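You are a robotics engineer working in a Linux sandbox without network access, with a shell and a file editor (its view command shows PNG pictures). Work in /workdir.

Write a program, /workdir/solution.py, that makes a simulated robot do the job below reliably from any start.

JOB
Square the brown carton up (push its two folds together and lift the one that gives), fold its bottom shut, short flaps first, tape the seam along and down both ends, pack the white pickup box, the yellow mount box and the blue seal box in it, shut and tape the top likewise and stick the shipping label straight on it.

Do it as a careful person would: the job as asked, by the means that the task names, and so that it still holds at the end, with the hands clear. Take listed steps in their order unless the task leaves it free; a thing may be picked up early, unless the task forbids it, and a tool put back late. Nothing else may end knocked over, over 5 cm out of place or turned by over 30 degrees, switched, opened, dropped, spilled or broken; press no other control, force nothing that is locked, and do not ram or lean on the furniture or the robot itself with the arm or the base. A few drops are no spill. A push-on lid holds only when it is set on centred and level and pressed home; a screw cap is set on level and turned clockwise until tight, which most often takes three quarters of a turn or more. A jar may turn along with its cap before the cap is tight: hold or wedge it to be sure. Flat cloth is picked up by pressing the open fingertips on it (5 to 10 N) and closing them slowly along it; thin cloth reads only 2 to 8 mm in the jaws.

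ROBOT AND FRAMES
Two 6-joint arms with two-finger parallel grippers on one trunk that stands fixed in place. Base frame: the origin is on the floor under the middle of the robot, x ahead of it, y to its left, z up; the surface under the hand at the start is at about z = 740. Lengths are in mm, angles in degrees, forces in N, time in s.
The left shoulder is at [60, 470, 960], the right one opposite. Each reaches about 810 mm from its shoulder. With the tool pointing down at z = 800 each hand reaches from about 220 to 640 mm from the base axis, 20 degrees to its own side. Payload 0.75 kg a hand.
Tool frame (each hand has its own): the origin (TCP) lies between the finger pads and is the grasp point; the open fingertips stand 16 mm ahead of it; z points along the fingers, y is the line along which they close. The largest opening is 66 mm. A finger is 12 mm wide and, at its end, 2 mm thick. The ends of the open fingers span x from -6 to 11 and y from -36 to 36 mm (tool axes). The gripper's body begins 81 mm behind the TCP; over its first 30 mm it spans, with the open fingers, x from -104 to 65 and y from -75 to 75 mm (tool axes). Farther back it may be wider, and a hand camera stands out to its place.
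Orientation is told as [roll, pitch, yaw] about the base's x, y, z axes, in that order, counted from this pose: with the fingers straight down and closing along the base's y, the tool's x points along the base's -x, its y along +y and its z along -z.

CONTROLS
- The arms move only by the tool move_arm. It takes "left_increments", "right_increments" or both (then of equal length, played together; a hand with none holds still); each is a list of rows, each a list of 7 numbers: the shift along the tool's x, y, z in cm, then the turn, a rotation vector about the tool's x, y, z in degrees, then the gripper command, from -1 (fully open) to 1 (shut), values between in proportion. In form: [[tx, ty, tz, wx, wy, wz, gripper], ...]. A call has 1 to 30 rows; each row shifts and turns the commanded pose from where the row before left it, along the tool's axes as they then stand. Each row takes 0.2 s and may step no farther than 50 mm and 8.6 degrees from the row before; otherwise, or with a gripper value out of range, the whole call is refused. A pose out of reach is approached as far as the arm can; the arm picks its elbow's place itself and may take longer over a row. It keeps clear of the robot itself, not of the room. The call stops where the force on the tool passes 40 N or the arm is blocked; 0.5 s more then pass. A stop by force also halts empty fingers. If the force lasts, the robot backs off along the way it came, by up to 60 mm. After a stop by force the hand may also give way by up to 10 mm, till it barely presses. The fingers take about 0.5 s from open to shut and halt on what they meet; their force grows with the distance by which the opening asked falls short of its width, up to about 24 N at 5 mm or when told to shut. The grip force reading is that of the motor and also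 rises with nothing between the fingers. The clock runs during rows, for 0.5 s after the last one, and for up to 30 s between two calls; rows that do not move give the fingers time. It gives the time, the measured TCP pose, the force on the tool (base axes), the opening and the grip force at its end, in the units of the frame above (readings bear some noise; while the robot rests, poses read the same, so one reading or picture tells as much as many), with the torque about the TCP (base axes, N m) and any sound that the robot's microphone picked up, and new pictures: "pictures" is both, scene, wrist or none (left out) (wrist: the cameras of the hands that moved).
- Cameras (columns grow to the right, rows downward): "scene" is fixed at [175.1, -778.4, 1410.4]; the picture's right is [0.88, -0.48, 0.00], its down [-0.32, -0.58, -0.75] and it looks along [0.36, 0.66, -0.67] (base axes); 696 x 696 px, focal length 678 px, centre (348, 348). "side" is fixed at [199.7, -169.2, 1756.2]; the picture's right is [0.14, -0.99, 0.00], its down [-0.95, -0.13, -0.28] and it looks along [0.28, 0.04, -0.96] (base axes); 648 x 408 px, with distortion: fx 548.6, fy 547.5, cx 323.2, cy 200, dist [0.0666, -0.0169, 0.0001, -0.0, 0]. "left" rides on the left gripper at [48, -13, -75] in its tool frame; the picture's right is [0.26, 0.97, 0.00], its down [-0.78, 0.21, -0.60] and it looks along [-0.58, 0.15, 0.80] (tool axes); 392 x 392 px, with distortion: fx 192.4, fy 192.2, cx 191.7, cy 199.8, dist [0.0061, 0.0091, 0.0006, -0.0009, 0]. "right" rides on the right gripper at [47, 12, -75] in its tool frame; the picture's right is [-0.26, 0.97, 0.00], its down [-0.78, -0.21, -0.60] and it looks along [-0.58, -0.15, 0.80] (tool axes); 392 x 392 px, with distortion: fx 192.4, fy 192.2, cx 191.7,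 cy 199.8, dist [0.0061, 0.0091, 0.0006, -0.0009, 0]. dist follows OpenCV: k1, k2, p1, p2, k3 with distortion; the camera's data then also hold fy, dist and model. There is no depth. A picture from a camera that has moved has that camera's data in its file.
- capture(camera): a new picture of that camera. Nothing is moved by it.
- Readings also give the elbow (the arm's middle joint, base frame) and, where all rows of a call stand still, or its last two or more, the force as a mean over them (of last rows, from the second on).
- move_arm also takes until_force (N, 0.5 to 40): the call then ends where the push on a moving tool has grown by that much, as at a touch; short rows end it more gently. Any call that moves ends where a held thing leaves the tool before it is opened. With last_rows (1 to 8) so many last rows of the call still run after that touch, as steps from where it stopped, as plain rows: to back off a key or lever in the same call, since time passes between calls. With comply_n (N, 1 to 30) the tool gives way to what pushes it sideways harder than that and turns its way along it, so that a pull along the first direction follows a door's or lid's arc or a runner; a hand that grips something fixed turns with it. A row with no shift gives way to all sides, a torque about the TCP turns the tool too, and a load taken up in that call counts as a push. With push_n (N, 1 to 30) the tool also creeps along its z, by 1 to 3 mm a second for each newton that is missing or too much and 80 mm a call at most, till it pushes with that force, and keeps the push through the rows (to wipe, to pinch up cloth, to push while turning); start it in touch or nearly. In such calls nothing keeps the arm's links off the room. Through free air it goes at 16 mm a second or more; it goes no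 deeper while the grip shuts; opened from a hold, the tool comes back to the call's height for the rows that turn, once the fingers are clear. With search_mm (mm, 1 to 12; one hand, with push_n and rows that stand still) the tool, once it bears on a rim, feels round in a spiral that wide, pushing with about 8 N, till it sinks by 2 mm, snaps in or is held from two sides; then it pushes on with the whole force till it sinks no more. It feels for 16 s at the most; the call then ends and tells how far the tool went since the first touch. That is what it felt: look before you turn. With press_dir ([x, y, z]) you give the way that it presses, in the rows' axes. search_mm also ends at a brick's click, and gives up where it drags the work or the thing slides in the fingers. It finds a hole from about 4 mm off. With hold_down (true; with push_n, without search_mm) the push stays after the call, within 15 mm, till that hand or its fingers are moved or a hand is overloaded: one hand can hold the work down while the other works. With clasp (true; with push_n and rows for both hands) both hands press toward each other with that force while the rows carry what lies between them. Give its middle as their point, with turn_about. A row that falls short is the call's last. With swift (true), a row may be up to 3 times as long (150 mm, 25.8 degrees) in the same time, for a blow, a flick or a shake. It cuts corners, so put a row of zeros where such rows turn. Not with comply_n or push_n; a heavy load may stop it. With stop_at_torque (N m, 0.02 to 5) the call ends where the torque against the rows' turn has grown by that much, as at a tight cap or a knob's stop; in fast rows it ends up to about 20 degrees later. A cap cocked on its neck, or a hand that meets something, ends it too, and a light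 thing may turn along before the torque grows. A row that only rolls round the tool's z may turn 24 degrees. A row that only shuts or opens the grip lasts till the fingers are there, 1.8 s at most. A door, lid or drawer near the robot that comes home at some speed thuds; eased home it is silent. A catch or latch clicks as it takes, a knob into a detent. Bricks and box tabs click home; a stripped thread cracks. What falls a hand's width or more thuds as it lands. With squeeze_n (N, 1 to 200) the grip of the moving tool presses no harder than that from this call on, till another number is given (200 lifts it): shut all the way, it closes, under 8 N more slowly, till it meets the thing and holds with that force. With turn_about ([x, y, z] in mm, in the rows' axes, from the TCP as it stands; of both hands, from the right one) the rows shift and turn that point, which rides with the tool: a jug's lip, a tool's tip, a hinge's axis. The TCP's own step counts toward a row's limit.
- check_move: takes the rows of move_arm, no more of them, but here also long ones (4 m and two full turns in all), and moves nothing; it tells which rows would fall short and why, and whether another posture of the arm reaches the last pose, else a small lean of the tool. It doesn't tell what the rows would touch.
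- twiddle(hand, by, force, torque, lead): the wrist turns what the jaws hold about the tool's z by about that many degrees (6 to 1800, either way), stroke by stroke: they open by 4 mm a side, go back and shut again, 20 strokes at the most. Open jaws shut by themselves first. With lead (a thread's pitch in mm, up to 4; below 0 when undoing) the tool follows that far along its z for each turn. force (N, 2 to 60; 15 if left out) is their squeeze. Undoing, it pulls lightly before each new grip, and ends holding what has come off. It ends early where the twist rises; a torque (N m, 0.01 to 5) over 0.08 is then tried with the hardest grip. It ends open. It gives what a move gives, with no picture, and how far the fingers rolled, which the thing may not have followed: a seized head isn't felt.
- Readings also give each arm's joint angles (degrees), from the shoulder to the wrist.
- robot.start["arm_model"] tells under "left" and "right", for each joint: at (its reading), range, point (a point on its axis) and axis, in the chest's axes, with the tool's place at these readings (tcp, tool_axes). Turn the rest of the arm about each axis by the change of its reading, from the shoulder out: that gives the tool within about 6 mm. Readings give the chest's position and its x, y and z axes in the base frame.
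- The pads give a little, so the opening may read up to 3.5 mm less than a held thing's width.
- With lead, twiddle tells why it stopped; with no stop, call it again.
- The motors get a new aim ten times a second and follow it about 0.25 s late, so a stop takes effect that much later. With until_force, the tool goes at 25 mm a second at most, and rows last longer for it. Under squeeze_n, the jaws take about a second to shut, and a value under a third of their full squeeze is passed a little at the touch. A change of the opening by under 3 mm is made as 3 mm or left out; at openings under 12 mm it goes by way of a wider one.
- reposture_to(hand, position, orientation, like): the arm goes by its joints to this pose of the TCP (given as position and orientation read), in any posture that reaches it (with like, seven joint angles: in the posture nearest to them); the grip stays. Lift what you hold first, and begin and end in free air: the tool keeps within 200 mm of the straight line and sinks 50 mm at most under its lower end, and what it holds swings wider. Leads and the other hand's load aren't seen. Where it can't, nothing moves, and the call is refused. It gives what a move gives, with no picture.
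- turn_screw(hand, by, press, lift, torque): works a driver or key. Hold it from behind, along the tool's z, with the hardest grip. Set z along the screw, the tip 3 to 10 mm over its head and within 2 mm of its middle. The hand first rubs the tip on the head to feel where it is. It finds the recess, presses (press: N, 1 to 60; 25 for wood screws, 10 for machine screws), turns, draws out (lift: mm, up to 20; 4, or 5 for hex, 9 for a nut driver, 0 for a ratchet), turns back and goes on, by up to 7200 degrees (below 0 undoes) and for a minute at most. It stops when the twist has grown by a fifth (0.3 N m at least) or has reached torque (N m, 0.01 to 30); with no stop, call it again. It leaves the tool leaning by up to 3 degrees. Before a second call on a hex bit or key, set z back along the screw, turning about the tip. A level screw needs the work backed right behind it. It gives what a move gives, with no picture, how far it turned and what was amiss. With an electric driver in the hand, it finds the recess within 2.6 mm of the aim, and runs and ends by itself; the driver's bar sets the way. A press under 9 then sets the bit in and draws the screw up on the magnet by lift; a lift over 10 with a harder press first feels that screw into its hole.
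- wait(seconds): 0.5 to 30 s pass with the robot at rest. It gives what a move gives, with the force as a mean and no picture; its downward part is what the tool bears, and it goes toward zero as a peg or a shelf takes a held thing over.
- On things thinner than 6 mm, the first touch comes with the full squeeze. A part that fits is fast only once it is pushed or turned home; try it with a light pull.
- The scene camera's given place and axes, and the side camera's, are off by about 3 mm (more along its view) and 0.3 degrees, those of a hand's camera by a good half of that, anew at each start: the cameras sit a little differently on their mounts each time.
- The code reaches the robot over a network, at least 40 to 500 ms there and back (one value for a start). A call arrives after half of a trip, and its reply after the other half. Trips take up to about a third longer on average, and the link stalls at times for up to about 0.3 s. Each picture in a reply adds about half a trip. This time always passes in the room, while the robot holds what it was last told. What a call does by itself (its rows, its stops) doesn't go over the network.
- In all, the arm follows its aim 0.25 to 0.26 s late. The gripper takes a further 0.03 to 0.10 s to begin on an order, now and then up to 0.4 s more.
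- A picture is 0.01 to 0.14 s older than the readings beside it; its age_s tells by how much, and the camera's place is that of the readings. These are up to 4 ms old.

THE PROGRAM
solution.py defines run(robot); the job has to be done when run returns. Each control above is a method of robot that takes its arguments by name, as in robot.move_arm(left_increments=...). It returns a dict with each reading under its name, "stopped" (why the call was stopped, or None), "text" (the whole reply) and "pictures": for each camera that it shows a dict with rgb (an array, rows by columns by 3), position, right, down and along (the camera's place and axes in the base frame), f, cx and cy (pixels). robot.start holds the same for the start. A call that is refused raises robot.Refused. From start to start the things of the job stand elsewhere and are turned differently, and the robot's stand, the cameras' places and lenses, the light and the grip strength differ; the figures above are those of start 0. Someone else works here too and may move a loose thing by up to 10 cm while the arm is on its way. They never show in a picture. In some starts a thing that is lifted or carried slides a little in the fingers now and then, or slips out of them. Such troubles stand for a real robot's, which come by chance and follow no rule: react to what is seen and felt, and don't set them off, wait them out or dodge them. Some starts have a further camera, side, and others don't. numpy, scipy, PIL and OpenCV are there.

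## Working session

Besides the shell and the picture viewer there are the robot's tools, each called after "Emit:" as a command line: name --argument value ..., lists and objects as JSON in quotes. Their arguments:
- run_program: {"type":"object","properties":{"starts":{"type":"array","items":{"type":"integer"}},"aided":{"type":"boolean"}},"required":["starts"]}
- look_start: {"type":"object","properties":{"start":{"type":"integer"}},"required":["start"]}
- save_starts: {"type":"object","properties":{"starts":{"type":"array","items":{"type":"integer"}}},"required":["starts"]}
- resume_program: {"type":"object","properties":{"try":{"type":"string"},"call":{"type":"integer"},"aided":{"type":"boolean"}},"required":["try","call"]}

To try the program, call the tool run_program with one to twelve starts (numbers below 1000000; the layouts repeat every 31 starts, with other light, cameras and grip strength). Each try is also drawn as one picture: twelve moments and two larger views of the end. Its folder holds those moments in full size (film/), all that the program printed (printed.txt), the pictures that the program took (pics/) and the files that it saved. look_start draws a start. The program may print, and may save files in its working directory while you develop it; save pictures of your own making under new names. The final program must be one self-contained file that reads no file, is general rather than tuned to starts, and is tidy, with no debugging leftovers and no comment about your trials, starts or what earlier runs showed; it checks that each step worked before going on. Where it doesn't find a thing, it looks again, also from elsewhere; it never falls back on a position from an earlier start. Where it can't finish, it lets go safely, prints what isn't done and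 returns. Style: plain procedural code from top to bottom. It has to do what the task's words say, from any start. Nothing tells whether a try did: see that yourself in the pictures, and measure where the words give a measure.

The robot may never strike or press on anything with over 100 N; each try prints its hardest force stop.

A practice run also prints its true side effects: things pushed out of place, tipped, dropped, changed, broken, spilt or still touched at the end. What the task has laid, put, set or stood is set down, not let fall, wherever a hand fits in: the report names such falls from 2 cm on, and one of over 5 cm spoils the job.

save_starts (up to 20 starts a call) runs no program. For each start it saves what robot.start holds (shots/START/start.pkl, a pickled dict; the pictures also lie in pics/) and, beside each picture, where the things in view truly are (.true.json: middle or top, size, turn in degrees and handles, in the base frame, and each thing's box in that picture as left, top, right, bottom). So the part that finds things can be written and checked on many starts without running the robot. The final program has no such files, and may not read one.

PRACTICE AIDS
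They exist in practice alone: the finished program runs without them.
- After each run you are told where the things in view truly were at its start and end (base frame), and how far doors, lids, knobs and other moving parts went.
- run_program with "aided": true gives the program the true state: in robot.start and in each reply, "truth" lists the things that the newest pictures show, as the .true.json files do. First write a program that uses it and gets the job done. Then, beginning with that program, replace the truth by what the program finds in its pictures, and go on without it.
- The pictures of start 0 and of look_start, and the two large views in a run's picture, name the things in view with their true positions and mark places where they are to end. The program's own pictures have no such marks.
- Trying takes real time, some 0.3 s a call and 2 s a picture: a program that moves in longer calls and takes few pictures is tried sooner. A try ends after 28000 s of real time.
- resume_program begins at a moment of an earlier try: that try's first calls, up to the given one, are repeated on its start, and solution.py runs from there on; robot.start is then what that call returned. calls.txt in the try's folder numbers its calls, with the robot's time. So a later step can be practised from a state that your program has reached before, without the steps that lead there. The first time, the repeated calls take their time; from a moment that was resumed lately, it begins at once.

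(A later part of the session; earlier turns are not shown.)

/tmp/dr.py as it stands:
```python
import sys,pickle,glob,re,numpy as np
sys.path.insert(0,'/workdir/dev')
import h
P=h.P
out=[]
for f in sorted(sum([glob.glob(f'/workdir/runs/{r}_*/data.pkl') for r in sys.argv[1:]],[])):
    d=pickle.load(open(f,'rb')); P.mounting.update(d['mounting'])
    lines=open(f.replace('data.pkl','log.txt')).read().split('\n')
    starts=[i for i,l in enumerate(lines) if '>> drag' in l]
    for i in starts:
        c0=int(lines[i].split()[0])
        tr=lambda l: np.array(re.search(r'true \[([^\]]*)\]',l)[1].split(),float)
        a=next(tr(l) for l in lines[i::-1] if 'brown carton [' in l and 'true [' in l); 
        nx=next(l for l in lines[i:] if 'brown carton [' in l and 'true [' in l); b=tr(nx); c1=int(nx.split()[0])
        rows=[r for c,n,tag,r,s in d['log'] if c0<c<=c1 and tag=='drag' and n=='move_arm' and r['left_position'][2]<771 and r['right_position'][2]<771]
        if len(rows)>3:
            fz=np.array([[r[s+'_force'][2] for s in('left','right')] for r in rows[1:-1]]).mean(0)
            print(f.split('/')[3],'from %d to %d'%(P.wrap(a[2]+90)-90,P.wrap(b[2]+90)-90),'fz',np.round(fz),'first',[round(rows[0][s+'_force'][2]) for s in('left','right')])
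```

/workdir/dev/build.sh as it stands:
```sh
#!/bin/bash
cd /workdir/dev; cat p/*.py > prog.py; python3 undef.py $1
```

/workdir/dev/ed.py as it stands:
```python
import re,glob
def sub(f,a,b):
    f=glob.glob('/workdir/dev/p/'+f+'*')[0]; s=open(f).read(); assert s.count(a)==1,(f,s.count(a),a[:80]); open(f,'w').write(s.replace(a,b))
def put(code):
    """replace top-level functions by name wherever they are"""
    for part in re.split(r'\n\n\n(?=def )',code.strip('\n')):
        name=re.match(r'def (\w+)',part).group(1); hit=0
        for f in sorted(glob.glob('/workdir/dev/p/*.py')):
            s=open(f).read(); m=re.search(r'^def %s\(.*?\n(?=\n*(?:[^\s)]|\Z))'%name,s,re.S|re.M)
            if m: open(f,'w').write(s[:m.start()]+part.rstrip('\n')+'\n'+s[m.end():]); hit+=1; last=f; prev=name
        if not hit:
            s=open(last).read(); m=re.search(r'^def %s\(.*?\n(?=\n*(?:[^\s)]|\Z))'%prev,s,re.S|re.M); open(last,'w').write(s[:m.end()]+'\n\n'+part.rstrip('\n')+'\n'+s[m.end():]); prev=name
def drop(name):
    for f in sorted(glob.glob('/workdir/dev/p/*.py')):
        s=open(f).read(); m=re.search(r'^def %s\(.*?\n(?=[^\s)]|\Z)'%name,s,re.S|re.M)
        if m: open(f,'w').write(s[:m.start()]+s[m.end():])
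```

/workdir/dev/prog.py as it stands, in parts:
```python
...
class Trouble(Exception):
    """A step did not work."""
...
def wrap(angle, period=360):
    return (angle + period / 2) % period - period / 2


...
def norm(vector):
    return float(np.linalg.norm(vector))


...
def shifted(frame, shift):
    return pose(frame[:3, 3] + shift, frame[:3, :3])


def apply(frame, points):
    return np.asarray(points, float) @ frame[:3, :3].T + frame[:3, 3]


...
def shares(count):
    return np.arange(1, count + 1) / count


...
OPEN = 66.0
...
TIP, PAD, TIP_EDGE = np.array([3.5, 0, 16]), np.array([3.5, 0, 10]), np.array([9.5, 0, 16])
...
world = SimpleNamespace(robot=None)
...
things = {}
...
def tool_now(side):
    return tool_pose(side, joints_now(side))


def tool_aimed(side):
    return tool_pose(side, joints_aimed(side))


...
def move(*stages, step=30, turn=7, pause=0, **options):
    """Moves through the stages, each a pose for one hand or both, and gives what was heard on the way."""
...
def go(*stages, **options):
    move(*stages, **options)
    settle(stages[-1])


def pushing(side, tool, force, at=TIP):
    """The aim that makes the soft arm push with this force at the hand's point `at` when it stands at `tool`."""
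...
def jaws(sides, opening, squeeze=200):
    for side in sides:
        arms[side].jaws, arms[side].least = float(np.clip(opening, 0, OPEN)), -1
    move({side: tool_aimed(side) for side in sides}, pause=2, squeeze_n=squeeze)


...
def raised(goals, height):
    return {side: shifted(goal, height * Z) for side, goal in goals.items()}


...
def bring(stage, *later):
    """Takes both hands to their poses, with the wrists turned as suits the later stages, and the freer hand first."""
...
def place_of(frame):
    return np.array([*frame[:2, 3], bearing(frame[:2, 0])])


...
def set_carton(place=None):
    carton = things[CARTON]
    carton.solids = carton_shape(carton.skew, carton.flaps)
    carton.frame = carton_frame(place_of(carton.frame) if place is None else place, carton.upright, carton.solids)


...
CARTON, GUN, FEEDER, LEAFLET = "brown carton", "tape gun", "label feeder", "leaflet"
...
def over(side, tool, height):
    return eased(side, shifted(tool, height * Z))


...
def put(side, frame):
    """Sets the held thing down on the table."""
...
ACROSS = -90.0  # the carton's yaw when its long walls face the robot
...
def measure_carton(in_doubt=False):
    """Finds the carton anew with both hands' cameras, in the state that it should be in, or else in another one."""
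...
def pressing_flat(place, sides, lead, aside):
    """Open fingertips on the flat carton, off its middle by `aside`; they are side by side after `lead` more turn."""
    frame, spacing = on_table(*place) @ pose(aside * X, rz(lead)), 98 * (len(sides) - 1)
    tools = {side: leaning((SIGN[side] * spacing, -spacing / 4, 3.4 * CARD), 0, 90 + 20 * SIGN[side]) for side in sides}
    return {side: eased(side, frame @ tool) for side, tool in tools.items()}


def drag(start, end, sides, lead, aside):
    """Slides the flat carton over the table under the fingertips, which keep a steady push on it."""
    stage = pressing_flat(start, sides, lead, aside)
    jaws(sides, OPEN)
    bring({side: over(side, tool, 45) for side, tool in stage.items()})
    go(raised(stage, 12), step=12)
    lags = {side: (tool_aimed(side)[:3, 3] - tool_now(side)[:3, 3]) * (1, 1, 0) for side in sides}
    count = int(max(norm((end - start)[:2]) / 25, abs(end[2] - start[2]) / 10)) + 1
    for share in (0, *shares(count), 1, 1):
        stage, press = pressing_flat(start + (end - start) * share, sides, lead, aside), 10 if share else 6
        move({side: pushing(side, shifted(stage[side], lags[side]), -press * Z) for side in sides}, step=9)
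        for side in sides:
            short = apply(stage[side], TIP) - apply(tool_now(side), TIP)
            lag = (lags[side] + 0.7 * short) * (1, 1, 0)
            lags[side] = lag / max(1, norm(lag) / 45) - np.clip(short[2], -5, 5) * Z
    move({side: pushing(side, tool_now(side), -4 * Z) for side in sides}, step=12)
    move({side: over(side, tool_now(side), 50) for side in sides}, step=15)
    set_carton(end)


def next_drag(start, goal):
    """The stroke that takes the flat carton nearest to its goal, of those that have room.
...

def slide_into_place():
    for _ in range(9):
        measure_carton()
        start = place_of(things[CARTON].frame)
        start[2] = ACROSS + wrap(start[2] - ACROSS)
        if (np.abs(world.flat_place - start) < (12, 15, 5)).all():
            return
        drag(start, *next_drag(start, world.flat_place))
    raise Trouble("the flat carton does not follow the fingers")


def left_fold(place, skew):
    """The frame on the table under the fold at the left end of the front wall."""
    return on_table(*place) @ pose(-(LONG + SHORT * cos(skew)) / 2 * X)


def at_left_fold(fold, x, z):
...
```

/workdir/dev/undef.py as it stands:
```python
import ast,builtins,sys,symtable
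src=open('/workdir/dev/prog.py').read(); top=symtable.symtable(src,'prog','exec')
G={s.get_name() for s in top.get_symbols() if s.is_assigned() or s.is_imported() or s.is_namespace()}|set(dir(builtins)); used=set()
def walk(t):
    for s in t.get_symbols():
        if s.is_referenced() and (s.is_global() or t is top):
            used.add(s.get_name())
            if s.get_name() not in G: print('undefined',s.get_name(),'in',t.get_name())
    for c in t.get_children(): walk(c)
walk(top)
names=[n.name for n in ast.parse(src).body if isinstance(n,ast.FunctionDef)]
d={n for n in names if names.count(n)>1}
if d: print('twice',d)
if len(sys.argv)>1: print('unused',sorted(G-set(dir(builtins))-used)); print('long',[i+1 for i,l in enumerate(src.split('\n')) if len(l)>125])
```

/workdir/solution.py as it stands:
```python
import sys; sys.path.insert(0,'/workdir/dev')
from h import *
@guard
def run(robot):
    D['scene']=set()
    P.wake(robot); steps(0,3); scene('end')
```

Emit:
run_program --starts '[16,264,233,114,254,120,60,273]' --aided true

```text
start 16: the program ran to its end; ended at 968 s after 452 calls; force stops 0; side effects: none; picture: runs/106_start16/film.png
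truly, at the start (base frame, mm): white pickup box middle [391.0, -503.0, 757.0], turned -72.0 degrees; brown carton inside top [441.0, -83.0, 818.0], turned -78.0 degrees; yellow mount box middle [398.0, 240.0, 760.0], turned -95.0 degrees; blue seal box middle [364.0, 99.0, 755.0], turned -164.0 degrees; shipping label middle [599.0, -444.0, 815.0], turned -75.0 degrees; brown carton left bottom flap middle [394.0, -57.0, 748.0], turned to 0.0 degrees (shut 90.0, open 0.0); brown carton front bottom flap middle [398.0, -92.0, 742.0], turned to 0.0 degrees (shut 90.0, open 0.0); brown carton left wall middle [477.0, -39.0, 748.0], turned to 2.0 degrees (shut 90.0, open 0.0); brown carton back bottom flap middle [430.0, -239.0, 751.0], turned to 0.0 degrees (shut 90.0, open 0.0); brown carton left top flap middle [560.0, -21.0, 748.0], turned to 0.0 degrees (shut 90.0, open 0.0); brown carton front top flap middle [571.0, -54.0, 742.0], turned to 0.0 degrees (shut 90.0, open 0.0); red tape gun middle [556.0, 228.0, 769.0], turned -85.0 degrees; brown carton back wall middle [517.0, -220.0, 751.0], turned to 178.0 degrees (shut 90.0, open 0.0); brown carton back top flap middle [603.0, -201.0, 751.0], turned to 0.0 degrees (shut 90.0, open 0.0); label feeder middle [624.0, -437.0, 777.0], turned -75.0 degrees
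truly, at the end (base frame, mm): brown carton middle [410.0, -34.0, 742.0], turned -87.0 degrees; white pickup box middle [391.0, -503.0, 757.0], turned -72.0 degrees; brown carton inside top [366.0, -37.0, 818.0], turned -87.0 degrees; yellow mount box middle [390.0, 336.0, 760.0], turned -95.0 degrees; blue seal box middle [352.0, 437.0, 755.0], turned -163.0 degrees; shipping label middle [599.0, -444.0, 815.0], turned -75.0 degrees
truly, parts that move: brown carton left bottom flap turns from 90 (shut) to 0 (open) degrees: 0 at the start, 0 to 0 on the way, 0 at the end; brown carton front bottom flap turns from 90 (shut) to 0 (open) degrees: 0 at the start, 0 to 0.1 on the way, 0.1 at the end; brown carton left wall turns from 90 (shut) to 0 (open) degrees: 2 at the start, 2 to 135 on the way, 80.1 at the end; brown carton back bottom flap turns from 90 (shut) to 0 (open) degrees: 0 at the start, 0 to 0.4 on the way, 0.4 at the end; brown carton left top flap turns from 90 (shut) to 0 (open) degrees: 0 at the start, 0 to 0 on the way, 0 at the end; brown carton front top flap turns from 90 (shut) to 0 (open) degrees: 0 at the start, 0 to 0 on the way, 0 at the end; brown carton back wall turns from 90 (shut) to 0 (open) degrees: 178 at the start, 45 to 178 on the way, 99.9 at the end; brown carton back top flap turns from 90 (shut) to 0 (open) degrees: 0 at the start, 0 to 0 on the way, 0 at the end

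start 264: the program ran to its end; ended at 747 s after 396 calls; force stops 0; side effects: none; picture: runs/106_start264/film.png
truly, at the start (base frame, mm): brown carton middle [485.0, -73.0, 742.0], turned -78.0 degrees; white pickup box middle [391.0, -503.0, 757.0], turned -72.0 degrees; brown carton inside top [441.0, -83.0, 818.0], turned -78.0 degrees; yellow mount box middle [398.0, 241.0, 760.0], turned -95.0 degrees; blue seal box middle [364.0, 99.0, 755.0], turned -164.0 degrees; shipping label middle [599.0, -443.0, 815.0], turned -75.0 degrees; brown carton left bottom flap middle [394.0, -57.0, 748.0], turned to 0.0 degrees (shut 90.0, open 0.0); brown carton left wall middle [477.0, -39.0, 748.0], turned to 2.0 degrees (shut 90.0, open 0.0); brown carton front bottom flap middle [398.0, -92.0, 742.0], turned to 0.0 degrees (shut 90.0, open 0.0); brown carton back bottom flap middle [430.0, -238.0, 751.0], turned to 0.0 degrees (shut 90.0, open 0.0); label feeder middle [624.0, -437.0, 777.0], turned -75.0 degrees; brown carton left top flap middle [560.0, -21.0, 748.0], turned to 0.0 degrees (shut 90.0, open 0.0); brown carton back wall middle [517.0, -220.0, 751.0], turned to 178.0 degrees (shut 90.0, open 0.0); brown carton front top flap middle [571.0, -54.0, 742.0], turned to 0.0 degrees (shut 90.0, open 0.0); red tape gun middle [556.0, 228.0, 769.0], turned -85.0 degrees; brown carton back top flap middle [603.0, -201.0, 751.0], turned to 0.0 degrees (shut 90.0, open 0.0)
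truly, at the end (base frame, mm): brown carton middle [434.0, -29.0, 742.0], turned -85.0 degrees; white pickup box middle [391.0, -503.0, 757.0], turned -72.0 degrees; brown carton inside top [390.0, -33.0, 818.0], turned -85.0 degrees; yellow mount box middle [392.0, 359.0, 760.0], turned 85.0 degrees; blue seal box middle [330.0, 419.0, 755.0], turned -119.0 degrees; shipping label middle [599.0, -443.0, 815.0], turned -75.0 degrees
truly, parts that move: brown carton left bottom flap turns from 90 (shut) to 0 (open) degrees: 0 at the start, 0 to 0 on the way, 0 at the end; brown carton left wall turns from 90 (shut) to 0 (open) degrees: 2 at the start, 2 to 135 on the way, 79.8 at the end; brown carton front bottom flap turns from 90 (shut) to 0 (open) degrees: 0 at the start, 0 to 0.3 on the way, 0.3 at the end; brown carton back bottom flap turns from 90 (shut) to 0 (open) degrees: 0 at the start, 0 to 0 on the way, 0 at the end; brown carton left top flap turns from 90 (shut) to 0 (open) degrees: 0 at the start, 0 to 0 on the way, 0 at the end; brown carton back wall turns from 90 (shut) to 0 (open) degrees: 178 at the start, 45 to 178 on the way, 100.2 at the end; brown carton front top flap turns from 90 (shut) to 0 (open) degrees: 0 at the start, 0 to 0 on the way, 0 at the end; brown carton back top flap turns from 90 (shut) to 0 (open) degrees: 0 at the start, 0 to 0 on the way, 0 at the end

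start 233: the program ran to its end; ended at 740 s after 346 calls; force stops 0; side effects: none; picture: runs/106_start233/film.png
truly, at the start (base frame, mm): brown carton middle [485.0, -73.0, 742.0], turned -78.0 degrees; white pickup box middle [391.0, -503.0, 757.0], turned -72.0 degrees; brown carton inside top [441.0, -83.0, 818.0], turned -78.0 degrees; yellow mount box middle [398.0, 240.0, 760.0], turned -95.0 degrees; blue seal box middle [364.0, 99.0, 755.0], turned -164.0 degrees; shipping label middle [599.0, -444.0, 815.0], turned -75.0 degrees; brown carton back bottom flap middle [430.0, -239.0, 751.0], turned to 0.0 degrees (shut 90.0, open 0.0); brown carton right bottom flap middle [441.0, -272.0, 744.0], turned to -0.0 degrees (shut 90.0, open 0.0); brown carton back wall middle [517.0, -220.0, 751.0], turned to 178.0 degrees (shut 90.0, open 0.0); brown carton right wall middle [524.0, -254.0, 744.0], turned to 2.0 degrees (shut 90.0, open 0.0); brown carton left bottom flap middle [394.0, -57.0, 748.0], turned to 0.0 degrees (shut 90.0, open 0.0); brown carton left wall middle [477.0, -39.0, 748.0], turned to 2.0 degrees (shut 90.0, open 0.0); brown carton front bottom flap middle [398.0, -92.0, 742.0], turned to 0.0 degrees (shut 90.0, open 0.0); brown carton back top flap middle [603.0, -201.0, 751.0], turned to 0.0 degrees (shut 90.0, open 0.0); label feeder middle [624.0, -437.0, 777.0], turned -75.0 degrees; brown carton left top flap middle [560.0, -21.0, 748.0], turned to 0.0 degrees (shut 90.0, open 0.0)
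truly, at the end (base frame, mm): brown carton middle [414.0, -28.0, 742.0], turned -86.0 degrees; white pickup box middle [391.0, -503.0, 757.0], turned -72.0 degrees; brown carton inside top [370.0, -31.0, 818.0], turned -86.0 degrees; yellow mount box middle [391.0, 338.0, 760.0], turned -95.0 degrees; blue seal box middle [352.0, 439.0, 755.0], turned -163.0 degrees; shipping label middle [599.0, -444.0, 815.0], turned -75.0 degrees
truly, parts that move: brown carton back bottom flap turns from 90 (shut) to 0 (open) degrees: 0 at the start, 0 to 0.5 on the way, 0.5 at the end; brown carton right bottom flap turns from 90 (shut) to 0 (open) degrees: -0 at the start, -0.1 to -0 on the way, -0 at the end; brown carton back wall turns from 90 (shut) to 0 (open) degrees: 178 at the start, 45 to 178 on the way, 99.4 at the end; brown carton right wall turns from 90 (shut) to 0 (open) degrees: 2 at the start, 2 to 135 on the way, 80.6 at the end; brown carton left bottom flap turns from 90 (shut) to 0 (open) degrees: 0 at the start, 0 to 0 on the way, 0 at the end; brown carton left wall turns from 90 (shut) to 0 (open) degrees: 2 at the start, 2 to 135 on the way, 80.6 at the end; brown carton front bottom flap turns from 90 (shut) to 0 (open) degrees: 0 at the start, 0 to 0 on the way, 0 at the end; brown carton back top flap turns from 90 (shut) to 0 (open) degrees: 0 at the start, 0 to 0 on the way, 0 at the end

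start 114: the program ran to its end; ended at 604 s after 331 calls; force stops 0; side effects: none; picture: runs/106_start114/film.png
truly, at the start (base frame, mm): brown carton middle [449.0, -217.0, 742.0], turned -179.0 degrees; white pickup box middle [295.0, -518.0, 757.0], turned -58.0 degrees; brown carton inside top [448.0, -173.0, 818.0], turned -179.0 degrees; yellow mount box middle [284.0, 25.0, 760.0], turned 2.0 degrees; blue seal box middle [277.0, 211.0, 755.0], turned 98.0 degrees; shipping label middle [390.0, -450.0, 815.0], turned -90.0 degrees; brown carton back bottom flap middle [297.0, -132.0, 751.0], turned to 0.0 degrees (shut 90.0, open 0.0); label feeder middle [416.0, -450.0, 777.0], turned -90.0 degrees; brown carton back top flap middle [301.0, -310.0, 751.0], turned to 0.0 degrees (shut 90.0, open 0.0); brown carton back wall middle [299.0, -221.0, 751.0], turned to 178.0 degrees (shut 90.0, open 0.0); brown carton front bottom flap middle [447.0, -129.0, 742.0], turned to 0.0 degrees (shut 90.0, open 0.0); brown carton front top flap middle [451.0, -306.0, 742.0], turned to 0.0 degrees (shut 90.0, open 0.0); brown carton left bottom flap middle [482.0, -132.0, 748.0], turned to 0.0 degrees (shut 90.0, open 0.0); brown carton left top flap middle [486.0, -302.0, 748.0], turned to 0.0 degrees (shut 90.0, open 0.0); red tape gun middle [424.0, 231.0, 769.0], turned -80.0 degrees; brown carton left wall middle [484.0, -217.0, 748.0], turned to 2.0 degrees (shut 90.0, open 0.0)
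truly, at the end (base frame, mm): brown carton middle [400.0, -31.0, 742.0], turned -95.0 degrees; white pickup box middle [295.0, -518.0, 757.0], turned -58.0 degrees; brown carton inside top [356.0, -27.0, 818.0], turned -95.0 degrees; yellow mount box middle [260.0, 321.0, 760.0], turned 2.0 degrees; blue seal box middle [277.0, 211.0, 755.0], turned 98.0 degrees; shipping label middle [390.0, -450.0, 815.0], turned -90.0 degrees; label feeder middle [416.0, -450.0, 777.0], turned -90.0 degrees
truly, parts that move: brown carton back bottom flap turns from 90 (shut) to 0 (open) degrees: 0 at the start, 0 to 0.5 on the way, 0.4 at the end; brown carton back top flap turns from 90 (shut) to 0 (open) degrees: 0 at the start, 0 to 0.5 on the way, 0.5 at the end; brown carton back wall turns from 90 (shut) to 0 (open) degrees: 178 at the start, 45 to 178 on the way, 100.3 at the end; brown carton front bottom flap turns from 90 (shut) to 0 (open) degrees: 0 at the start, 0 to 0.1 on the way, 0.1 at the end; brown carton front top flap turns from 90 (shut) to 0 (open) degrees: 0 at the start, 0 to 0.1 on the way, 0.1 at the end; brown carton left bottom flap turns from 90 (shut) to 0 (open) degrees: 0 at the start, 0 to 0 on the way, 0 at the end; brown carton left top flap turns from 90 (shut) to 0 (open) degrees: 0 at the start, 0 to 0 on the way, 0 at the end; brown carton left wall turns from 90 (shut) to 0 (open) degrees: 2 at the start, 2 to 135 on the way, 79.7 at the end

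start 254: the program ran to its end; ended at 479 s after 270 calls; force stops 0; side effects: none; picture: runs/106_start254/film.png
truly, at the start (base frame, mm): brown carton middle [509.0, -112.0, 742.0], turned -105.0 degrees; white pickup box middle [442.0, -482.0, 757.0], turned 73.0 degrees; brown carton inside top [466.0, -101.0, 818.0], turned -105.0 degrees; yellow mount box middle [405.0, 211.0, 760.0], turned 155.0 degrees; blue seal box middle [411.0, 115.0, 755.0], turned 85.0 degrees; shipping label middle [613.0, -426.0, 815.0], turned -96.0 degrees; brown carton back bottom flap middle [385.0, -235.0, 751.0], turned to 0.0 degrees (shut 90.0, open 0.0); brown carton left bottom flap middle [436.0, -57.0, 748.0], turned to 0.0 degrees (shut 90.0, open 0.0); brown carton back wall middle [471.0, -257.0, 751.0], turned to 178.0 degrees (shut 90.0, open 0.0); brown carton front bottom flap middle [423.0, -90.0, 742.0], turned to 0.0 degrees (shut 90.0, open 0.0); brown carton left wall middle [518.0, -78.0, 748.0], turned to 2.0 degrees (shut 90.0, open 0.0); brown carton back top flap middle [557.0, -280.0, 751.0], turned to 0.0 degrees (shut 90.0, open 0.0); brown carton left top flap middle [600.0, -100.0, 748.0], turned to 0.0 degrees (shut 90.0, open 0.0); brown carton front top flap middle [595.0, -135.0, 742.0], turned to 0.0 degrees (shut 90.0, open 0.0); label feeder middle [639.0, -429.0, 777.0], turned -96.0 degrees; red tape gun middle [627.0, 249.0, 769.0], turned -84.0 degrees
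truly, at the end (base frame, mm): brown carton middle [423.0, -27.0, 742.0], turned -85.0 degrees; white pickup box middle [442.0, -482.0, 757.0], turned 73.0 degrees; brown carton inside top [379.0, -31.0, 818.0], turned -85.0 degrees; yellow mount box middle [395.0, 358.0, 760.0], turned 154.0 degrees; blue seal box middle [497.0, 339.0, 755.0], turned 84.0 degrees; shipping label middle [613.0, -426.0, 815.0], turned -96.0 degrees
truly, parts that move: brown carton back bottom flap turns from 90 (shut) to 0 (open) degrees: 0 at the start, 0 to 0 on the way, 0 at the end; brown carton left bottom flap turns from 90 (shut) to 0 (open) degrees: 0 at the start, 0 to 0.1 on the way, 0.1 at the end; brown carton back wall turns from 90 (shut) to 0 (open) degrees: 178 at the start, 45 to 178 on the way, 100.7 at the end; brown carton front bottom flap turns from 90 (shut) to 0 (open) degrees: 0 at the start, 0 to 0.1 on the way, 0.1 at the end; brown carton left wall turns from 90 (shut) to 0 (open) degrees: 2 at the start, 2 to 135 on the way, 79.3 at the end; brown carton back top flap turns from 90 (shut) to 0 (open) degrees: 0 at the start, 0 to 0 on the way, 0 at the end; brown carton left top flap turns from 90 (shut) to 0 (open) degrees: 0 at the start, 0 to 0 on the way, 0 at the end; brown carton front top flap turns from 90 (shut) to 0 (open) degrees: 0 at the start, 0 to 0 on the way, 0 at the end

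start 120: the program ran to its end; ended at 816 s after 429 calls; force stops 0; side effects: none; picture: runs/106_start120/film.png
truly, at the start (base frame, mm): brown carton middle [389.0, -92.0, 742.0], turned -98.0 degrees; white pickup box middle [347.0, -466.0, 757.0], turned 74.0 degrees; brown carton inside top [344.0, -86.0, 818.0], turned -98.0 degrees; yellow mount box middle [317.0, 345.0, 760.0], turned -43.0 degrees; blue seal box middle [335.0, 95.0, 755.0], turned -144.0 degrees; shipping label middle [555.0, -363.0, 815.0], turned -101.0 degrees; brown carton back top flap middle [455.0, -254.0, 751.0], turned to 0.0 degrees (shut 90.0, open 0.0); brown carton back wall middle [367.0, -241.0, 751.0], turned to 178.0 degrees (shut 90.0, open 0.0); brown carton left bottom flap middle [310.0, -45.0, 748.0], turned to 0.0 degrees (shut 90.0, open 0.0); label feeder middle [581.0, -368.0, 777.0], turned -101.0 degrees; brown carton left wall middle [394.0, -58.0, 748.0], turned to 2.0 degrees (shut 90.0, open 0.0); brown carton back bottom flap middle [279.0, -228.0, 751.0], turned to 0.0 degrees (shut 90.0, open 0.0); brown carton front bottom flap middle [301.0, -80.0, 742.0], turned to 0.0 degrees (shut 90.0, open 0.0); brown carton left top flap middle [478.0, -70.0, 748.0], turned to 0.0 degrees (shut 90.0, open 0.0); brown carton front top flap middle [477.0, -105.0, 742.0], turned to 0.0 degrees (shut 90.0, open 0.0); red tape gun middle [504.0, 320.0, 769.0], turned -65.0 degrees
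truly, at the end (base frame, mm): brown carton middle [419.0, -37.0, 742.0], turned -90.0 degrees; white pickup box middle [347.0, -466.0, 757.0], turned 74.0 degrees; brown carton inside top [374.0, -36.0, 818.0], turned -90.0 degrees; yellow mount box middle [317.0, 345.0, 760.0], turned -43.0 degrees; blue seal box middle [350.0, 437.0, 755.0], turned -99.0 degrees; shipping label middle [555.0, -363.0, 815.0], turned -101.0 degrees
truly, parts that move: brown carton back top flap turns from 90 (shut) to 0 (open) degrees: 0 at the start, 0 to 0 on the way, 0 at the end; brown carton back wall turns from 90 (shut) to 0 (open) degrees: 178 at the start, 45 to 178 on the way, 99.8 at the end; brown carton left bottom flap turns from 90 (shut) to 0 (open) degrees: 0 at the start, 0 to 0 on the way, 0 at the end; brown carton left wall turns from 90 (shut) to 0 (open) degrees: 2 at the start, 2 to 135 on the way, 80.2 at the end; brown carton back bottom flap turns from 90 (shut) to 0 (open) degrees: 0 at the start, 0 to 0 on the way, 0 at the end; brown carton front bottom flap turns from 90 (shut) to 0 (open) degrees: 0 at the start, 0 to 0.2 on the way, 0.2 at the end; brown carton left top flap turns from 90 (shut) to 0 (open) degrees: 0 at the start, 0 to 0 on the way, 0 at the end; brown carton front top flap turns from 90 (shut) to 0 (open) degrees: 0 at the start, 0 to 0.1 on the way, 0.1 at the end

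start 60: the program ran to its end; ended at 781 s after 345 calls; force stops 0; side effects: none; picture: runs/106_start60/film.png
truly, at the start (base frame, mm): white pickup box middle [389.0, -457.0, 757.0], turned -48.0 degrees; brown carton inside top [380.0, -105.0, 818.0], turned -95.0 degrees; yellow mount box middle [403.0, 304.0, 760.0], turned -122.0 degrees; blue seal box middle [335.0, 63.0, 755.0], turned -11.0 degrees; shipping label middle [492.0, -496.0, 815.0], turned -90.0 degrees; brown carton left bottom flap middle [343.0, -67.0, 748.0], turned to 0.0 degrees (shut 90.0, open 0.0); brown carton back wall middle [411.0, -258.0, 751.0], turned to 178.0 degrees (shut 90.0, open 0.0); brown carton right wall middle [407.0, -294.0, 744.0], turned to 2.0 degrees (shut 90.0, open 0.0); brown carton front bottom flap middle [336.0, -101.0, 742.0], turned to 0.0 degrees (shut 90.0, open 0.0); brown carton back bottom flap middle [322.0, -250.0, 751.0], turned to 0.0 degrees (shut 90.0, open 0.0); brown carton right bottom flap middle [323.0, -286.0, 744.0], turned to -0.0 degrees (shut 90.0, open 0.0); brown carton right top flap middle [492.0, -301.0, 744.0], turned to -0.0 degrees (shut 90.0, open 0.0); brown carton back top flap middle [499.0, -266.0, 751.0], turned to 0.0 degrees (shut 90.0, open 0.0); brown carton left wall middle [427.0, -74.0, 748.0], turned to 2.0 degrees (shut 90.0, open 0.0); label feeder middle [518.0, -496.0, 777.0], turned -90.0 degrees; brown carton left top flap middle [512.0, -82.0, 748.0], turned to 0.0 degrees (shut 90.0, open 0.0)
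truly, at the end (base frame, mm): brown carton middle [416.0, -33.0, 742.0], turned -94.0 degrees; white pickup box middle [346.0, -505.0, 757.0], turned -48.0 degrees; brown carton inside top [372.0, -29.0, 818.0], turned -94.0 degrees; yellow mount box middle [410.0, 337.0, 760.0], turned -122.0 degrees; blue seal box middle [334.0, 378.0, 755.0], turned -11.0 degrees; shipping label middle [492.0, -496.0, 815.0], turned -90.0 degrees; label feeder middle [518.0, -496.0, 777.0], turned -90.0 degrees
truly, parts that move: brown carton left bottom flap turns from 90 (shut) to 0 (open) degrees: 0 at the start, 0 to 0 on the way, 0 at the end; brown carton back wall turns from 90 (shut) to 0 (open) degrees: 178 at the start, 45 to 178 on the way, 99.2 at the end; brown carton right wall turns from 90 (shut) to 0 (open) degrees: 2 at the start, 2 to 135 on the way, 80.8 at the end; brown carton front bottom flap turns from 90 (shut) to 0 (open) degrees: 0 at the start, 0 to 0.1 on the way, 0.1 at the end; brown carton back bottom flap turns from 90 (shut) to 0 (open) degrees: 0 at the start, 0 to 0 on the way, 0 at the end; brown carton right bottom flap turns from 90 (shut) to 0 (open) degrees: -0 at the start, -0 to -0 on the way, -0 at the end; brown carton right top flap turns from 90 (shut) to 0 (open) degrees: -0 at the start, -0 to -0 on the way, -0 at the end; brown carton back top flap turns from 90 (shut) to 0 (open) degrees: 0 at the start, 0 to 0 on the way, 0 at the end

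start 273: the program ran to its end; ended at 557 s after 296 calls; force stops 0; side effects: none; picture: runs/106_start273/film.png
truly, at the start (base frame, mm): brown carton middle [390.0, -167.0, 742.0], turned -71.0 degrees; white pickup box middle [315.0, -540.0, 757.0], turned -84.0 degrees; brown carton inside top [348.0, -181.0, 818.0], turned -71.0 degrees; yellow mount box middle [321.0, 192.0, 760.0], turned 78.0 degrees; blue seal box middle [393.0, 10.0, 755.0], turned -176.0 degrees; shipping label middle [543.0, -460.0, 815.0], turned -91.0 degrees; brown carton right bottom flap middle [370.0, -370.0, 744.0], turned to -0.0 degrees (shut 90.0, open 0.0); brown carton back bottom flap middle [355.0, -338.0, 751.0], turned to 0.0 degrees (shut 90.0, open 0.0); brown carton left wall middle [379.0, -134.0, 748.0], turned to 2.0 degrees (shut 90.0, open 0.0); brown carton left top flap middle [459.0, -106.0, 748.0], turned to 0.0 degrees (shut 90.0, open 0.0); brown carton left bottom flap middle [299.0, -161.0, 748.0], turned to 0.0 degrees (shut 90.0, open 0.0); brown carton back wall middle [439.0, -309.0, 751.0], turned to 178.0 degrees (shut 90.0, open 0.0); label feeder middle [569.0, -461.0, 777.0], turned -91.0 degrees; brown carton front top flap middle [474.0, -138.0, 742.0], turned to 0.0 degrees (shut 90.0, open 0.0); brown carton front bottom flap middle [306.0, -196.0, 742.0], turned to 0.0 degrees (shut 90.0, open 0.0); brown carton right top flap middle [531.0, -314.0, 744.0], turned to -0.0 degrees (shut 90.0, open 0.0)
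truly, at the end (base frame, mm): brown carton middle [405.0, -27.0, 742.0], turned -83.0 degrees; white pickup box middle [315.0, -540.0, 757.0], turned -84.0 degrees; brown carton inside top [361.0, -32.0, 818.0], turned -83.0 degrees; yellow mount box middle [310.0, 340.0, 760.0], turned 78.0 degrees; blue seal box middle [411.0, 321.0, 755.0], turned -176.0 degrees; shipping label middle [543.0, -460.0, 815.0], turned -91.0 degrees
truly, parts that move: brown carton right bottom flap turns from 90 (shut) to 0 (open) degrees: -0 at the start, -0.1 to -0 on the way, -0.1 at the end; brown carton back bottom flap turns from 90 (shut) to 0 (open) degrees: 0 at the start, 0 to 0.5 on the way, 0.5 at the end; brown carton left wall turns from 90 (shut) to 0 (open) degrees: 2 at the start, 2 to 135 on the way, 80.5 at the end; brown carton left top flap turns from 90 (shut) to 0 (open) degrees: 0 at the start, 0 to 0 on the way, 0 at the end; brown carton left bottom flap turns from 90 (shut) to 0 (open) degrees: 0 at the start, 0 to 0 on the way, 0 at the end; brown carton back wall turns from 90 (shut) to 0 (open) degrees: 178 at the start, 45 to 178 on the way, 99.5 at the end; brown carton front top flap turns from 90 (shut) to 0 (open) degrees: 0 at the start, 0 to 0 on the way, 0 at the end; brown carton front bottom flap turns from 90 (shut) to 0 (open) degrees: 0 at the start, 0 to 0.1 on the way, 0.1 at the end
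```

```bash
cd /workdir/dev; cp ../bak/final_103.py ../solution.py; python3 /tmp/dr.py 106; W=200 ./l 106 'SAY|ERROR|GAVE|STOP|>> drag|>> push_folds' | awk '/^==/{if(n)print n,c,p; n=$2;c=0;p=0;next} />> drag/{c++;next} />> push_folds/{p++;next} {print} END{print n,c,p}'; grep -vE 'ok [0-9]+s$' /tmp/f2.txt | cut -c1-420; wc -l /tmp/f2.txt
```

```text
106_start114 from -184 to -150 fz [ 8. 14.] first [12, 12]
106_start114 from -108 to -95 fz [10. 18.] first [12, 12]
106_start120 from -105 to -82 fz [10. 21.] first [10, 15]
106_start120 from -82 to -83 fz [15. 20.] first [10, 17]
106_start120 from -83 to -84 fz [16. 13.] first [12, 16]
106_start120 from -84 to -84 fz [17. 13.] first [10, 18]
106_start120 from -84 to -84 fz [16. 13.] first [9, 17]
106_start120 from -84 to -85 fz [15.  9.] first [10, 15]
106_start120 from -85 to -85 fz [18. 10.] first [9, 16]
106_start16 from -76 to -80 fz [14.  3.] first [10, 8]
106_start16 from -80 to -82 fz [14.  4.] first [11, 9]
106_start16 from -82 to -83 fz [14.  4.] first [14, 8]
106_start16 from -83 to -83 fz [15.  3.] first [11, 6]
106_start16 from -83 to -84 fz [13.  3.] first [10, 8]
106_start16 from -84 to -85 fz [15.  4.] first [11, 8]
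106_start16 from -85 to -86 fz [10.  4.] first [10, 8]
106_start233 from -75 to -81 fz [13.  4.] first [9, 10]
106_start233 from -81 to -85 fz [12.  8.] first [12, 16]
106_start233 from -85 to -86 fz [11.  3.] first [10, 9]
106_start254 from -104 to -85 fz [10. 23.] first [10, 17]
106_start264 from -76 to -84 fz [15. 11.] first [9, 10]
106_start264 from -84 to -84 fz [16. 11.] first [6, 12]
106_start264 from -84 to -85 fz [18.  9.] first [7, 13]
106_start264 from -85 to -85 fz [18. 15.] first [6, 14]
106_start264 from -85 to -86 fz [17. 14.] first [6, 12]
106_start273 from -72 to -85 fz [13.  9.] first [10, 20]
106_start60 from -97 to -96 fz [20. 21.] first [9, 14]
106_start60 from -96 to -95 fz [13. 18.] first [12, 15]
106_start60 from -95 to -95 fz [18. 19.] first [10, 16]
106_start114 4 1
106_start120 8 1
106_start16 8 1
106_start233 4 1
106_start254 2 1
106_start264 6 1
106_start273 2 1
106_start60 4 1
34 L3 FAIL make room 7s the left hand cannot reach [614. 317. 818.].['carry', 'pick', 'go', 'move', 'orders_for'] [('slip', 'tape gun', array([25.,  6.]))]
39 L8 ok 35s the right hand cannot reach [389.  -7. 785.].['pack_boxes', 'pack', 'move', 'orders_for'] [('shove', 'shut and tape its bottom', array([-24.,  76., -10.])), ('moved', 'white box', array([-57.,  41.])), ('moved', 'yellow box', array([-84., -45.]))]
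116 L23 FAIL pack the boxes 21s the left hand cannot get at the white box.['pack_boxes', 'pack', 'pick', 'slide_free'] []
93 /tmp/f2.txt
```

```bash
cd /workdir/dev; cat > /tmp/e.py <<'E'
from ed import *
put('''
def drag(start, end, sides, lead, aside):
    """Slides the flat carton over the table under the pressing fingertips."""
    stage = pressing_flat(start, sides, lead, aside)
    jaws(sides, OPEN)
    bring({side: over(side, tool, 45) for side, tool in stage.items()})
    go(raised(stage, 12), step=12)
    lags = {side: (tool_aimed(side)[:3, 3] - tool_now(side)[:3, 3]) * (1, 1, 0) for side in sides}
    count = int(max(norm((end - start)[:2]) / 25, abs(end[2] - start[2]) / 10)) + 1
    for share in (0, *shares(count), 1, 1):
        stage = pressing_flat(start + (end - start) * share, sides, lead, aside)
        move({side: pushing(side, shifted(stage[side], lags[side]), -5.5 * Z) for side in sides}, step=9)
        for side in sides:
            lag = lags[side] + 0.7 * (apply(stage[side], TIP) - apply(tool_now(side), TIP)) * (1, 1, 0)
            lags[side] = lag / max(1, norm(lag) / 45)
    move({side: pushing(side, tool_now(side), -4 * Z) for side in sides}, step=12)
    move({side: over(side, tool_now(side), 50) for side in sides}, step=15)
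    set_carton(end)
''')
put('''
def slide_into_place():
    """Each stroke aims beyond the goal by as much as the turn of the one before fell short."""
    turned_to = None
    for _ in range(9):
        measure_carton()
        start = place_of(things[CARTON].frame)
        start[2] = ACROSS + wrap(start[2] - ACROSS)
        if (np.abs(world.flat_place - start) < (12, 15, 5)).all():
            return
        beyond = 0 if turned_to is None else np.clip(turned_to - start[2], -7, 7)
        end, sides, lead, aside = next_drag(start, world.flat_place + (0, 0, beyond))
        drag(start, end, sides, lead, aside)
        turned_to = end[2] if len(sides) == 2 else None
    raise Trouble("the flat carton does not follow the fingers")
''')
E
PYTHONPATH=. python3 /tmp/e.py; ./build.sh x; cat fuzz.py; grep -n "^def slide_free" -B2 -A50 prog.py; grep -n "^def pick" -A50 prog.py
```

```text
unused ['box_look', 'run', 'standing']
long []
# fuzz.py FROM TO [STEP] : whole job on the mock from real checkpoints, with other calibrations, noise, moved boxes and slips
from dryrun import *
import glob,re,copy,dryrun
P.orders_for=dryrun._r
CK={}
for d in sorted(glob.glob('/workdir/runs/*/log.txt')):
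    m=re.search(r'^(\d+) \d+ >> make_room',open(d).read(),re.M); f=m and d[:-7]+'ck%s.pkl'%m[1]
    if m and int(d.split('/')[3][:3])>=82 and os.path.exists(f): CK.setdefault(int(d.split('start')[1].split('/')[0].split('_')[0])%31,[]).append(f)
ALL=[f for v in CK.values() for f in v if int(f.split('/')[3][:3])>=86]
said=[]; ev=[]; G={}
def ik(k,T,near): return P.joints_for(k,P.eased(k,P.mounting[k]@T,1),near)
class Mock(Mock):
    def move_arm(s,**kw):
        for k in P.SIDES:
            for row in kw.get(k+'_increments') or []:
                assert np.linalg.norm(row[:3])<=5.001 and np.linalg.norm(row[3:6])<=8.6 and abs(row[6])<=1,row
                s.T[k]=s.T[k]@P.pose(np.array(row[:3])*10,P.rotation(row[3:6])); s.q[k]=ik(k,s.T[k],s.q[k]); s.o[k]=33*(1-row[6])
        return s.rep()
    def reposture_to(s,hand,position,orientation,like):
        s.T[hand]=P.pose(position,Rot.from_euler('xyz',orientation,degrees=True).as_matrix()@P.DOWN); s.q[hand]=ik(hand,s.T[hand],np.delete(like,2)); return s.rep()
def inside(name):
    floor=P.seam_frame()@P.pose(-101*P.Z); P.rest('right'); P.look_at('left',floor[:3,3],0,0,260,8); return False
P.lies_inside=inside
def say(t):
    tb=sys.exc_info()[2]
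    if 'slipped' not in t: said.append(t[t.find(':')+2:][:70]+str([x.name for x in traceback.extract_tb(tb) if 'prog' in x.filename][1:][-5:]))
P.say=say; P.note=lambda *a:None
def free(name,F):
    t=P.things[name]; pts=P.apply(F,P.wire(t.solids,15))
    return P.gap(pts,P.obstacles([name,'table']))>2 and min(map(P.inside_table,P.footprint(F,t.solids)))>0
def jog(name,far,turn):
    g=G['g']
    for _ in range(30):
        d=g.uniform(-1,1,2)*far; F=P.on_table(*P.place_of(P.things[name].frame)+(*d,g.uniform(-turn,turn)))
        if P.norm(d)<far and free(name,F): P.things[name].frame=F; return d.round()
_mc,_pick,_put,_drag=P.measure_carton,P.pick,P.put,P.drag
def mc(*a,**k):
    g=G['g']; c=P.things[P.CARTON]; sh=g.normal(0,1,3)*((5,5,2) if G.pop('moved',0) or c.skew>15 else (1,1,.3))
    if c.upright and g.random()<0.012: sh=g.uniform(-1,1,3)*(60,80,12); ev.append(('shove',G['what'],sh.round()))
    P.set_carton(P.place_of(c.frame)+sh)
    if 30<c.skew<45: c.skew=g.uniform(28,48)
    elif c.skew==85: c.skew=g.uniform(70,90)
    _mc(*a,**k)
def drag(start,end,sides,*a):
    _drag(start,end,sides,*a); G['moved']=1
    if len(sides)==1: P.set_carton(end+(0,0,G['g'].normal(0,4)))
def pick(name,side,*a):
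    g=G['g']
    if name!=P.GUN and g.random()<0.10: ev.append(('moved',name,jog(name,100,20)))
    _pick(name,side,*a)
    if g.random()<0.08:
        arm=P.arms[side]; P.things[name].frame=arm.origin; ev.append(('slip',name,jog(name,35,25))); arm.held,arm.load,arm.least=None,None,-1
        raise P.Dropped('slipped')
def put(side,frame):
    name=P.arms[side].held; _put(side,frame); jog(name,9 if name==P.GUN else 5,4)
P.measure_carton,P.pick,P.put,P.drag=mc,pick,put,drag
def one(seed):
    g=G['g']=np.random.default_rng(seed); n=sorted(CK)[seed%len(CK)]; f=CK[n][g.integers(len(CK[n]))]; said.clear(); ev.clear()
    r=Mock(0); P.wake(r); d=pickle.load(open(f,'rb')); e=pickle.load(open(ALL[g.integers(len(ALL))],'rb'))
    P.mounting.update(e['mounting'])
    for s in P.SIDES: P.arms[s].offset=e['arms'][s].offset
    P.things.update(d['things']); P.world.table=(d['world']['table']+g.normal(0,4,2)).astype(np.float32); P.things[P.CARTON].others=[]
    for k,t in P.things.items():
        if k!=P.CARTON: t.solids=P.SHAPES[k]; t.frame=P.on_table(*P.place_of(t.frame)+g.normal(0,1,3)*(3,3,1))
    P.set_carton(P.place_of(P.things[P.CARTON].frame)+g.normal(0,1,3)*(3,3,.5)); res='ok'
    for what,step in P.STEPS[1:]:
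        G['what']=what
        if not P.accomplish(what,step): res='FAIL '+what; break
    return n,res
if __name__=='__main__':
    for seed in range(*map(int,sys.argv[1:])):
        t=time.time()
        try: n,res=one(seed)
        except Exception as e: n,res=-1,'CRASH '+repr(e)+str([(x.name,x.lineno) for x in traceback.extract_tb(sys.exc_info()[2])][-4:])
        print(seed,'L%d'%n,res,'%.0fs'%(time.time()-t),*(list(dict.fromkeys(said))[:3]+[ev] if said or res!='ok' else ()),flush=True)
1205-
1206-
1207:def slide_free(name, side):
1208-    """Presses on a box that stands too close to something to be gripped, and drags it away."""
1209-    frame, goal, (length, _, height) = things[name].frame, free_place(name, []), BOXES[name]
1210-    if goal is None:
1211-        raise Trouble(f"there is no free place for the {name}")
1212-    shift = goal[:3, 3] - frame[:3, 3]
1213-
1214-    def room(tool):
1215-        return room_for([{side: shifted(tool, step)} for step in (45 * Z, 0 * Z, shift / 2, shift)], [name, "table"])
1216-
1217-    jaws([side], 22)
1218-    slants = [(0, 0), *((14, towards) for towards in range(0, 360, 90))]
1219-    tools = [frame @ leaning(np.array([along * length, 0, height]), tilt, towards, towards + roll)
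1220-             for along, (tilt, towards), roll in product((0, -0.22, 0.22), slants, (90, 270, 0, 180))]
1221-    tool = max(tools, key=lambda tool: min(room(tool), 8))
1222-    if room(tool) < 1:
1223-        raise Trouble(f"the {side} hand cannot get at the {name}")
1224-    travel(side, over(side, tool, 70))
1225-    go({side: shifted(tool, 12 * Z)}, step=12)
1226-    move({side: pushing(side, tool, -6 * Z)}, step=6)
1227-    aim = shift
1228-    for _ in range(2):
1229-        move({side: pushing(side, shifted(tool, aim), 3 * unit(shift) - 6 * Z)}, step=6)
1230-        slid = (tool_now(side) - tool)[:3, 3] * (1, 1, 0)
1231-        aim = aim + np.clip(shift - slid, -20, 20)
1232-    things[name].frame = shifted(frame, slid)
1233-    move({side: shifted(tool_now(side), 15 * Z)}, {side: over(side, tool_now(side), 70)}, step=10)
1234-    jaws([side], OPEN)
1235-
1236-
1237-def handle_zones():
1238-    """The room that the open fingers need at the handle of the lying gun."""
1239-    frame = things[GUN].frame
1240-    return [] if frame is None else [cuboid((-25, -42, -30), (30, 42, 25), frame @ inverse(gun_hold()))]
1241-
1242-
1243-def clear_handle(side):
1244-    """Moves any box that a finger would come down on at the gun's handle, and tells how wide the fingers may open."""
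1245-    opening = OPEN
1246-    for name in BOXES:
1247-        if things[name].frame is not None and gap_of(name, handle_zones()) < 30:
1248-            inspect(name, side)
1249-            if gap_of(name, handle_zones()) < 0:
1250-                if free_place(name, work_zones()) is None:
1251-                    opening = 40
1252-                else:
1253-                    move_away(name, side, work_zones())
1254-    return opening
1255-
1256-
1257-def pick(name, side, later=lambda hold: 999):
1257:def pick(name, side, later=lambda hold: 999):
1258-    """Takes a thing up; later(hold) tells how much room that hold leaves where the thing is to go."""
1259-    thing, arm, last_place = things[name], arms[side], np.zeros(2)
1260-    width = GUN_HANDLE if name == GUN else BOXES[name][1]
1261-    jaws([side], OPEN)
1262-    for _ in range(6):
1263-        inspect(name, side)
1264-        opening = clear_handle(side) if name == GUN else OPEN
1265-        hold = max(holds_for(name), key=lambda hold: min(grasp_room(name, side, thing.frame, hold), later(hold)))
1266-        if name in BOXES and grasp_room(name, side, thing.frame, hold) < 3:
1267-            slide_free(name, side)
1268-            continue
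1269-        tool = thing.frame @ inverse(hold)
1270-        travel(side, over(side, tool, 70))
1271-        go({side: shifted(tool, (45 if name == GUN else 32) * Z)}, step=15)
1272-        middle = thing.frame[:2, 3]
1273-        frame = locate(name, [snapshot(side)], (middle - 200, middle + 200), 0.45)
1274-        # Glare can hide it from here; then it is enough that it has stayed where it was at the last approach.
1275-        if frame is None and norm(middle - last_place) < 8:
1276-            frame = thing.frame
1277-        last_place = middle
1278-        if frame is not None and norm(frame[:2, 3] - middle) < 10:
1279-            grasps = [frame @ inverse(other) for other in holds_for(name)]
1280-            tool = min(grasps, key=lambda grasp: apart(grasp, tool, 1, 1))
1281-            if opening < OPEN:
1282-                jaws([side], opening)
1283-            go({side: shifted(tool, 25 * Z)}, step=10)
1284-            lower(side, tool)
1285-            if tool_now(side)[2, 3] < tool[2, 3] + 7:
1286-                if grip([side], width, 200 if name == GUN else 10):
1287-                    arm.held, arm.hold, arm.origin = name, hold, tool @ hold
1288-                    arm.load, thing.frame = apply(hold, wire(thing.solids, 15)), None
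1289-                    if name == GUN and world.home_of_gun is None:
1290-                        world.home_of_gun = arm.origin
1291-                    move({side: over(side, tool, 60)}, step=10)
1292-                    return
1293-                jaws([side], OPEN)
1294-        move({side: over(side, tool, 70)}, step=20)
1295-    raise Trouble(f"the {name} could not be gripped")
1296-
1297-
1298-def lower(side, tool):
1299-    """Takes the hand straight to a pose near by, with the allowance for sag that its aim has now."""
1300-    move({side: shifted(tool, tool_aimed(side)[:3, 3] - tool_now(side)[:3, 3])}, step=7)
1301-
1302-
1303-def carry(name, side, use, later=lambda hold: 999):
1304-    """Takes a thing up, unless it is in the hand, and uses it; where it slips out, takes it up again."""
1305-    for tries_left in (2, 1, 0):
1306-        try:
1307-            if arms[side].held is None:
```

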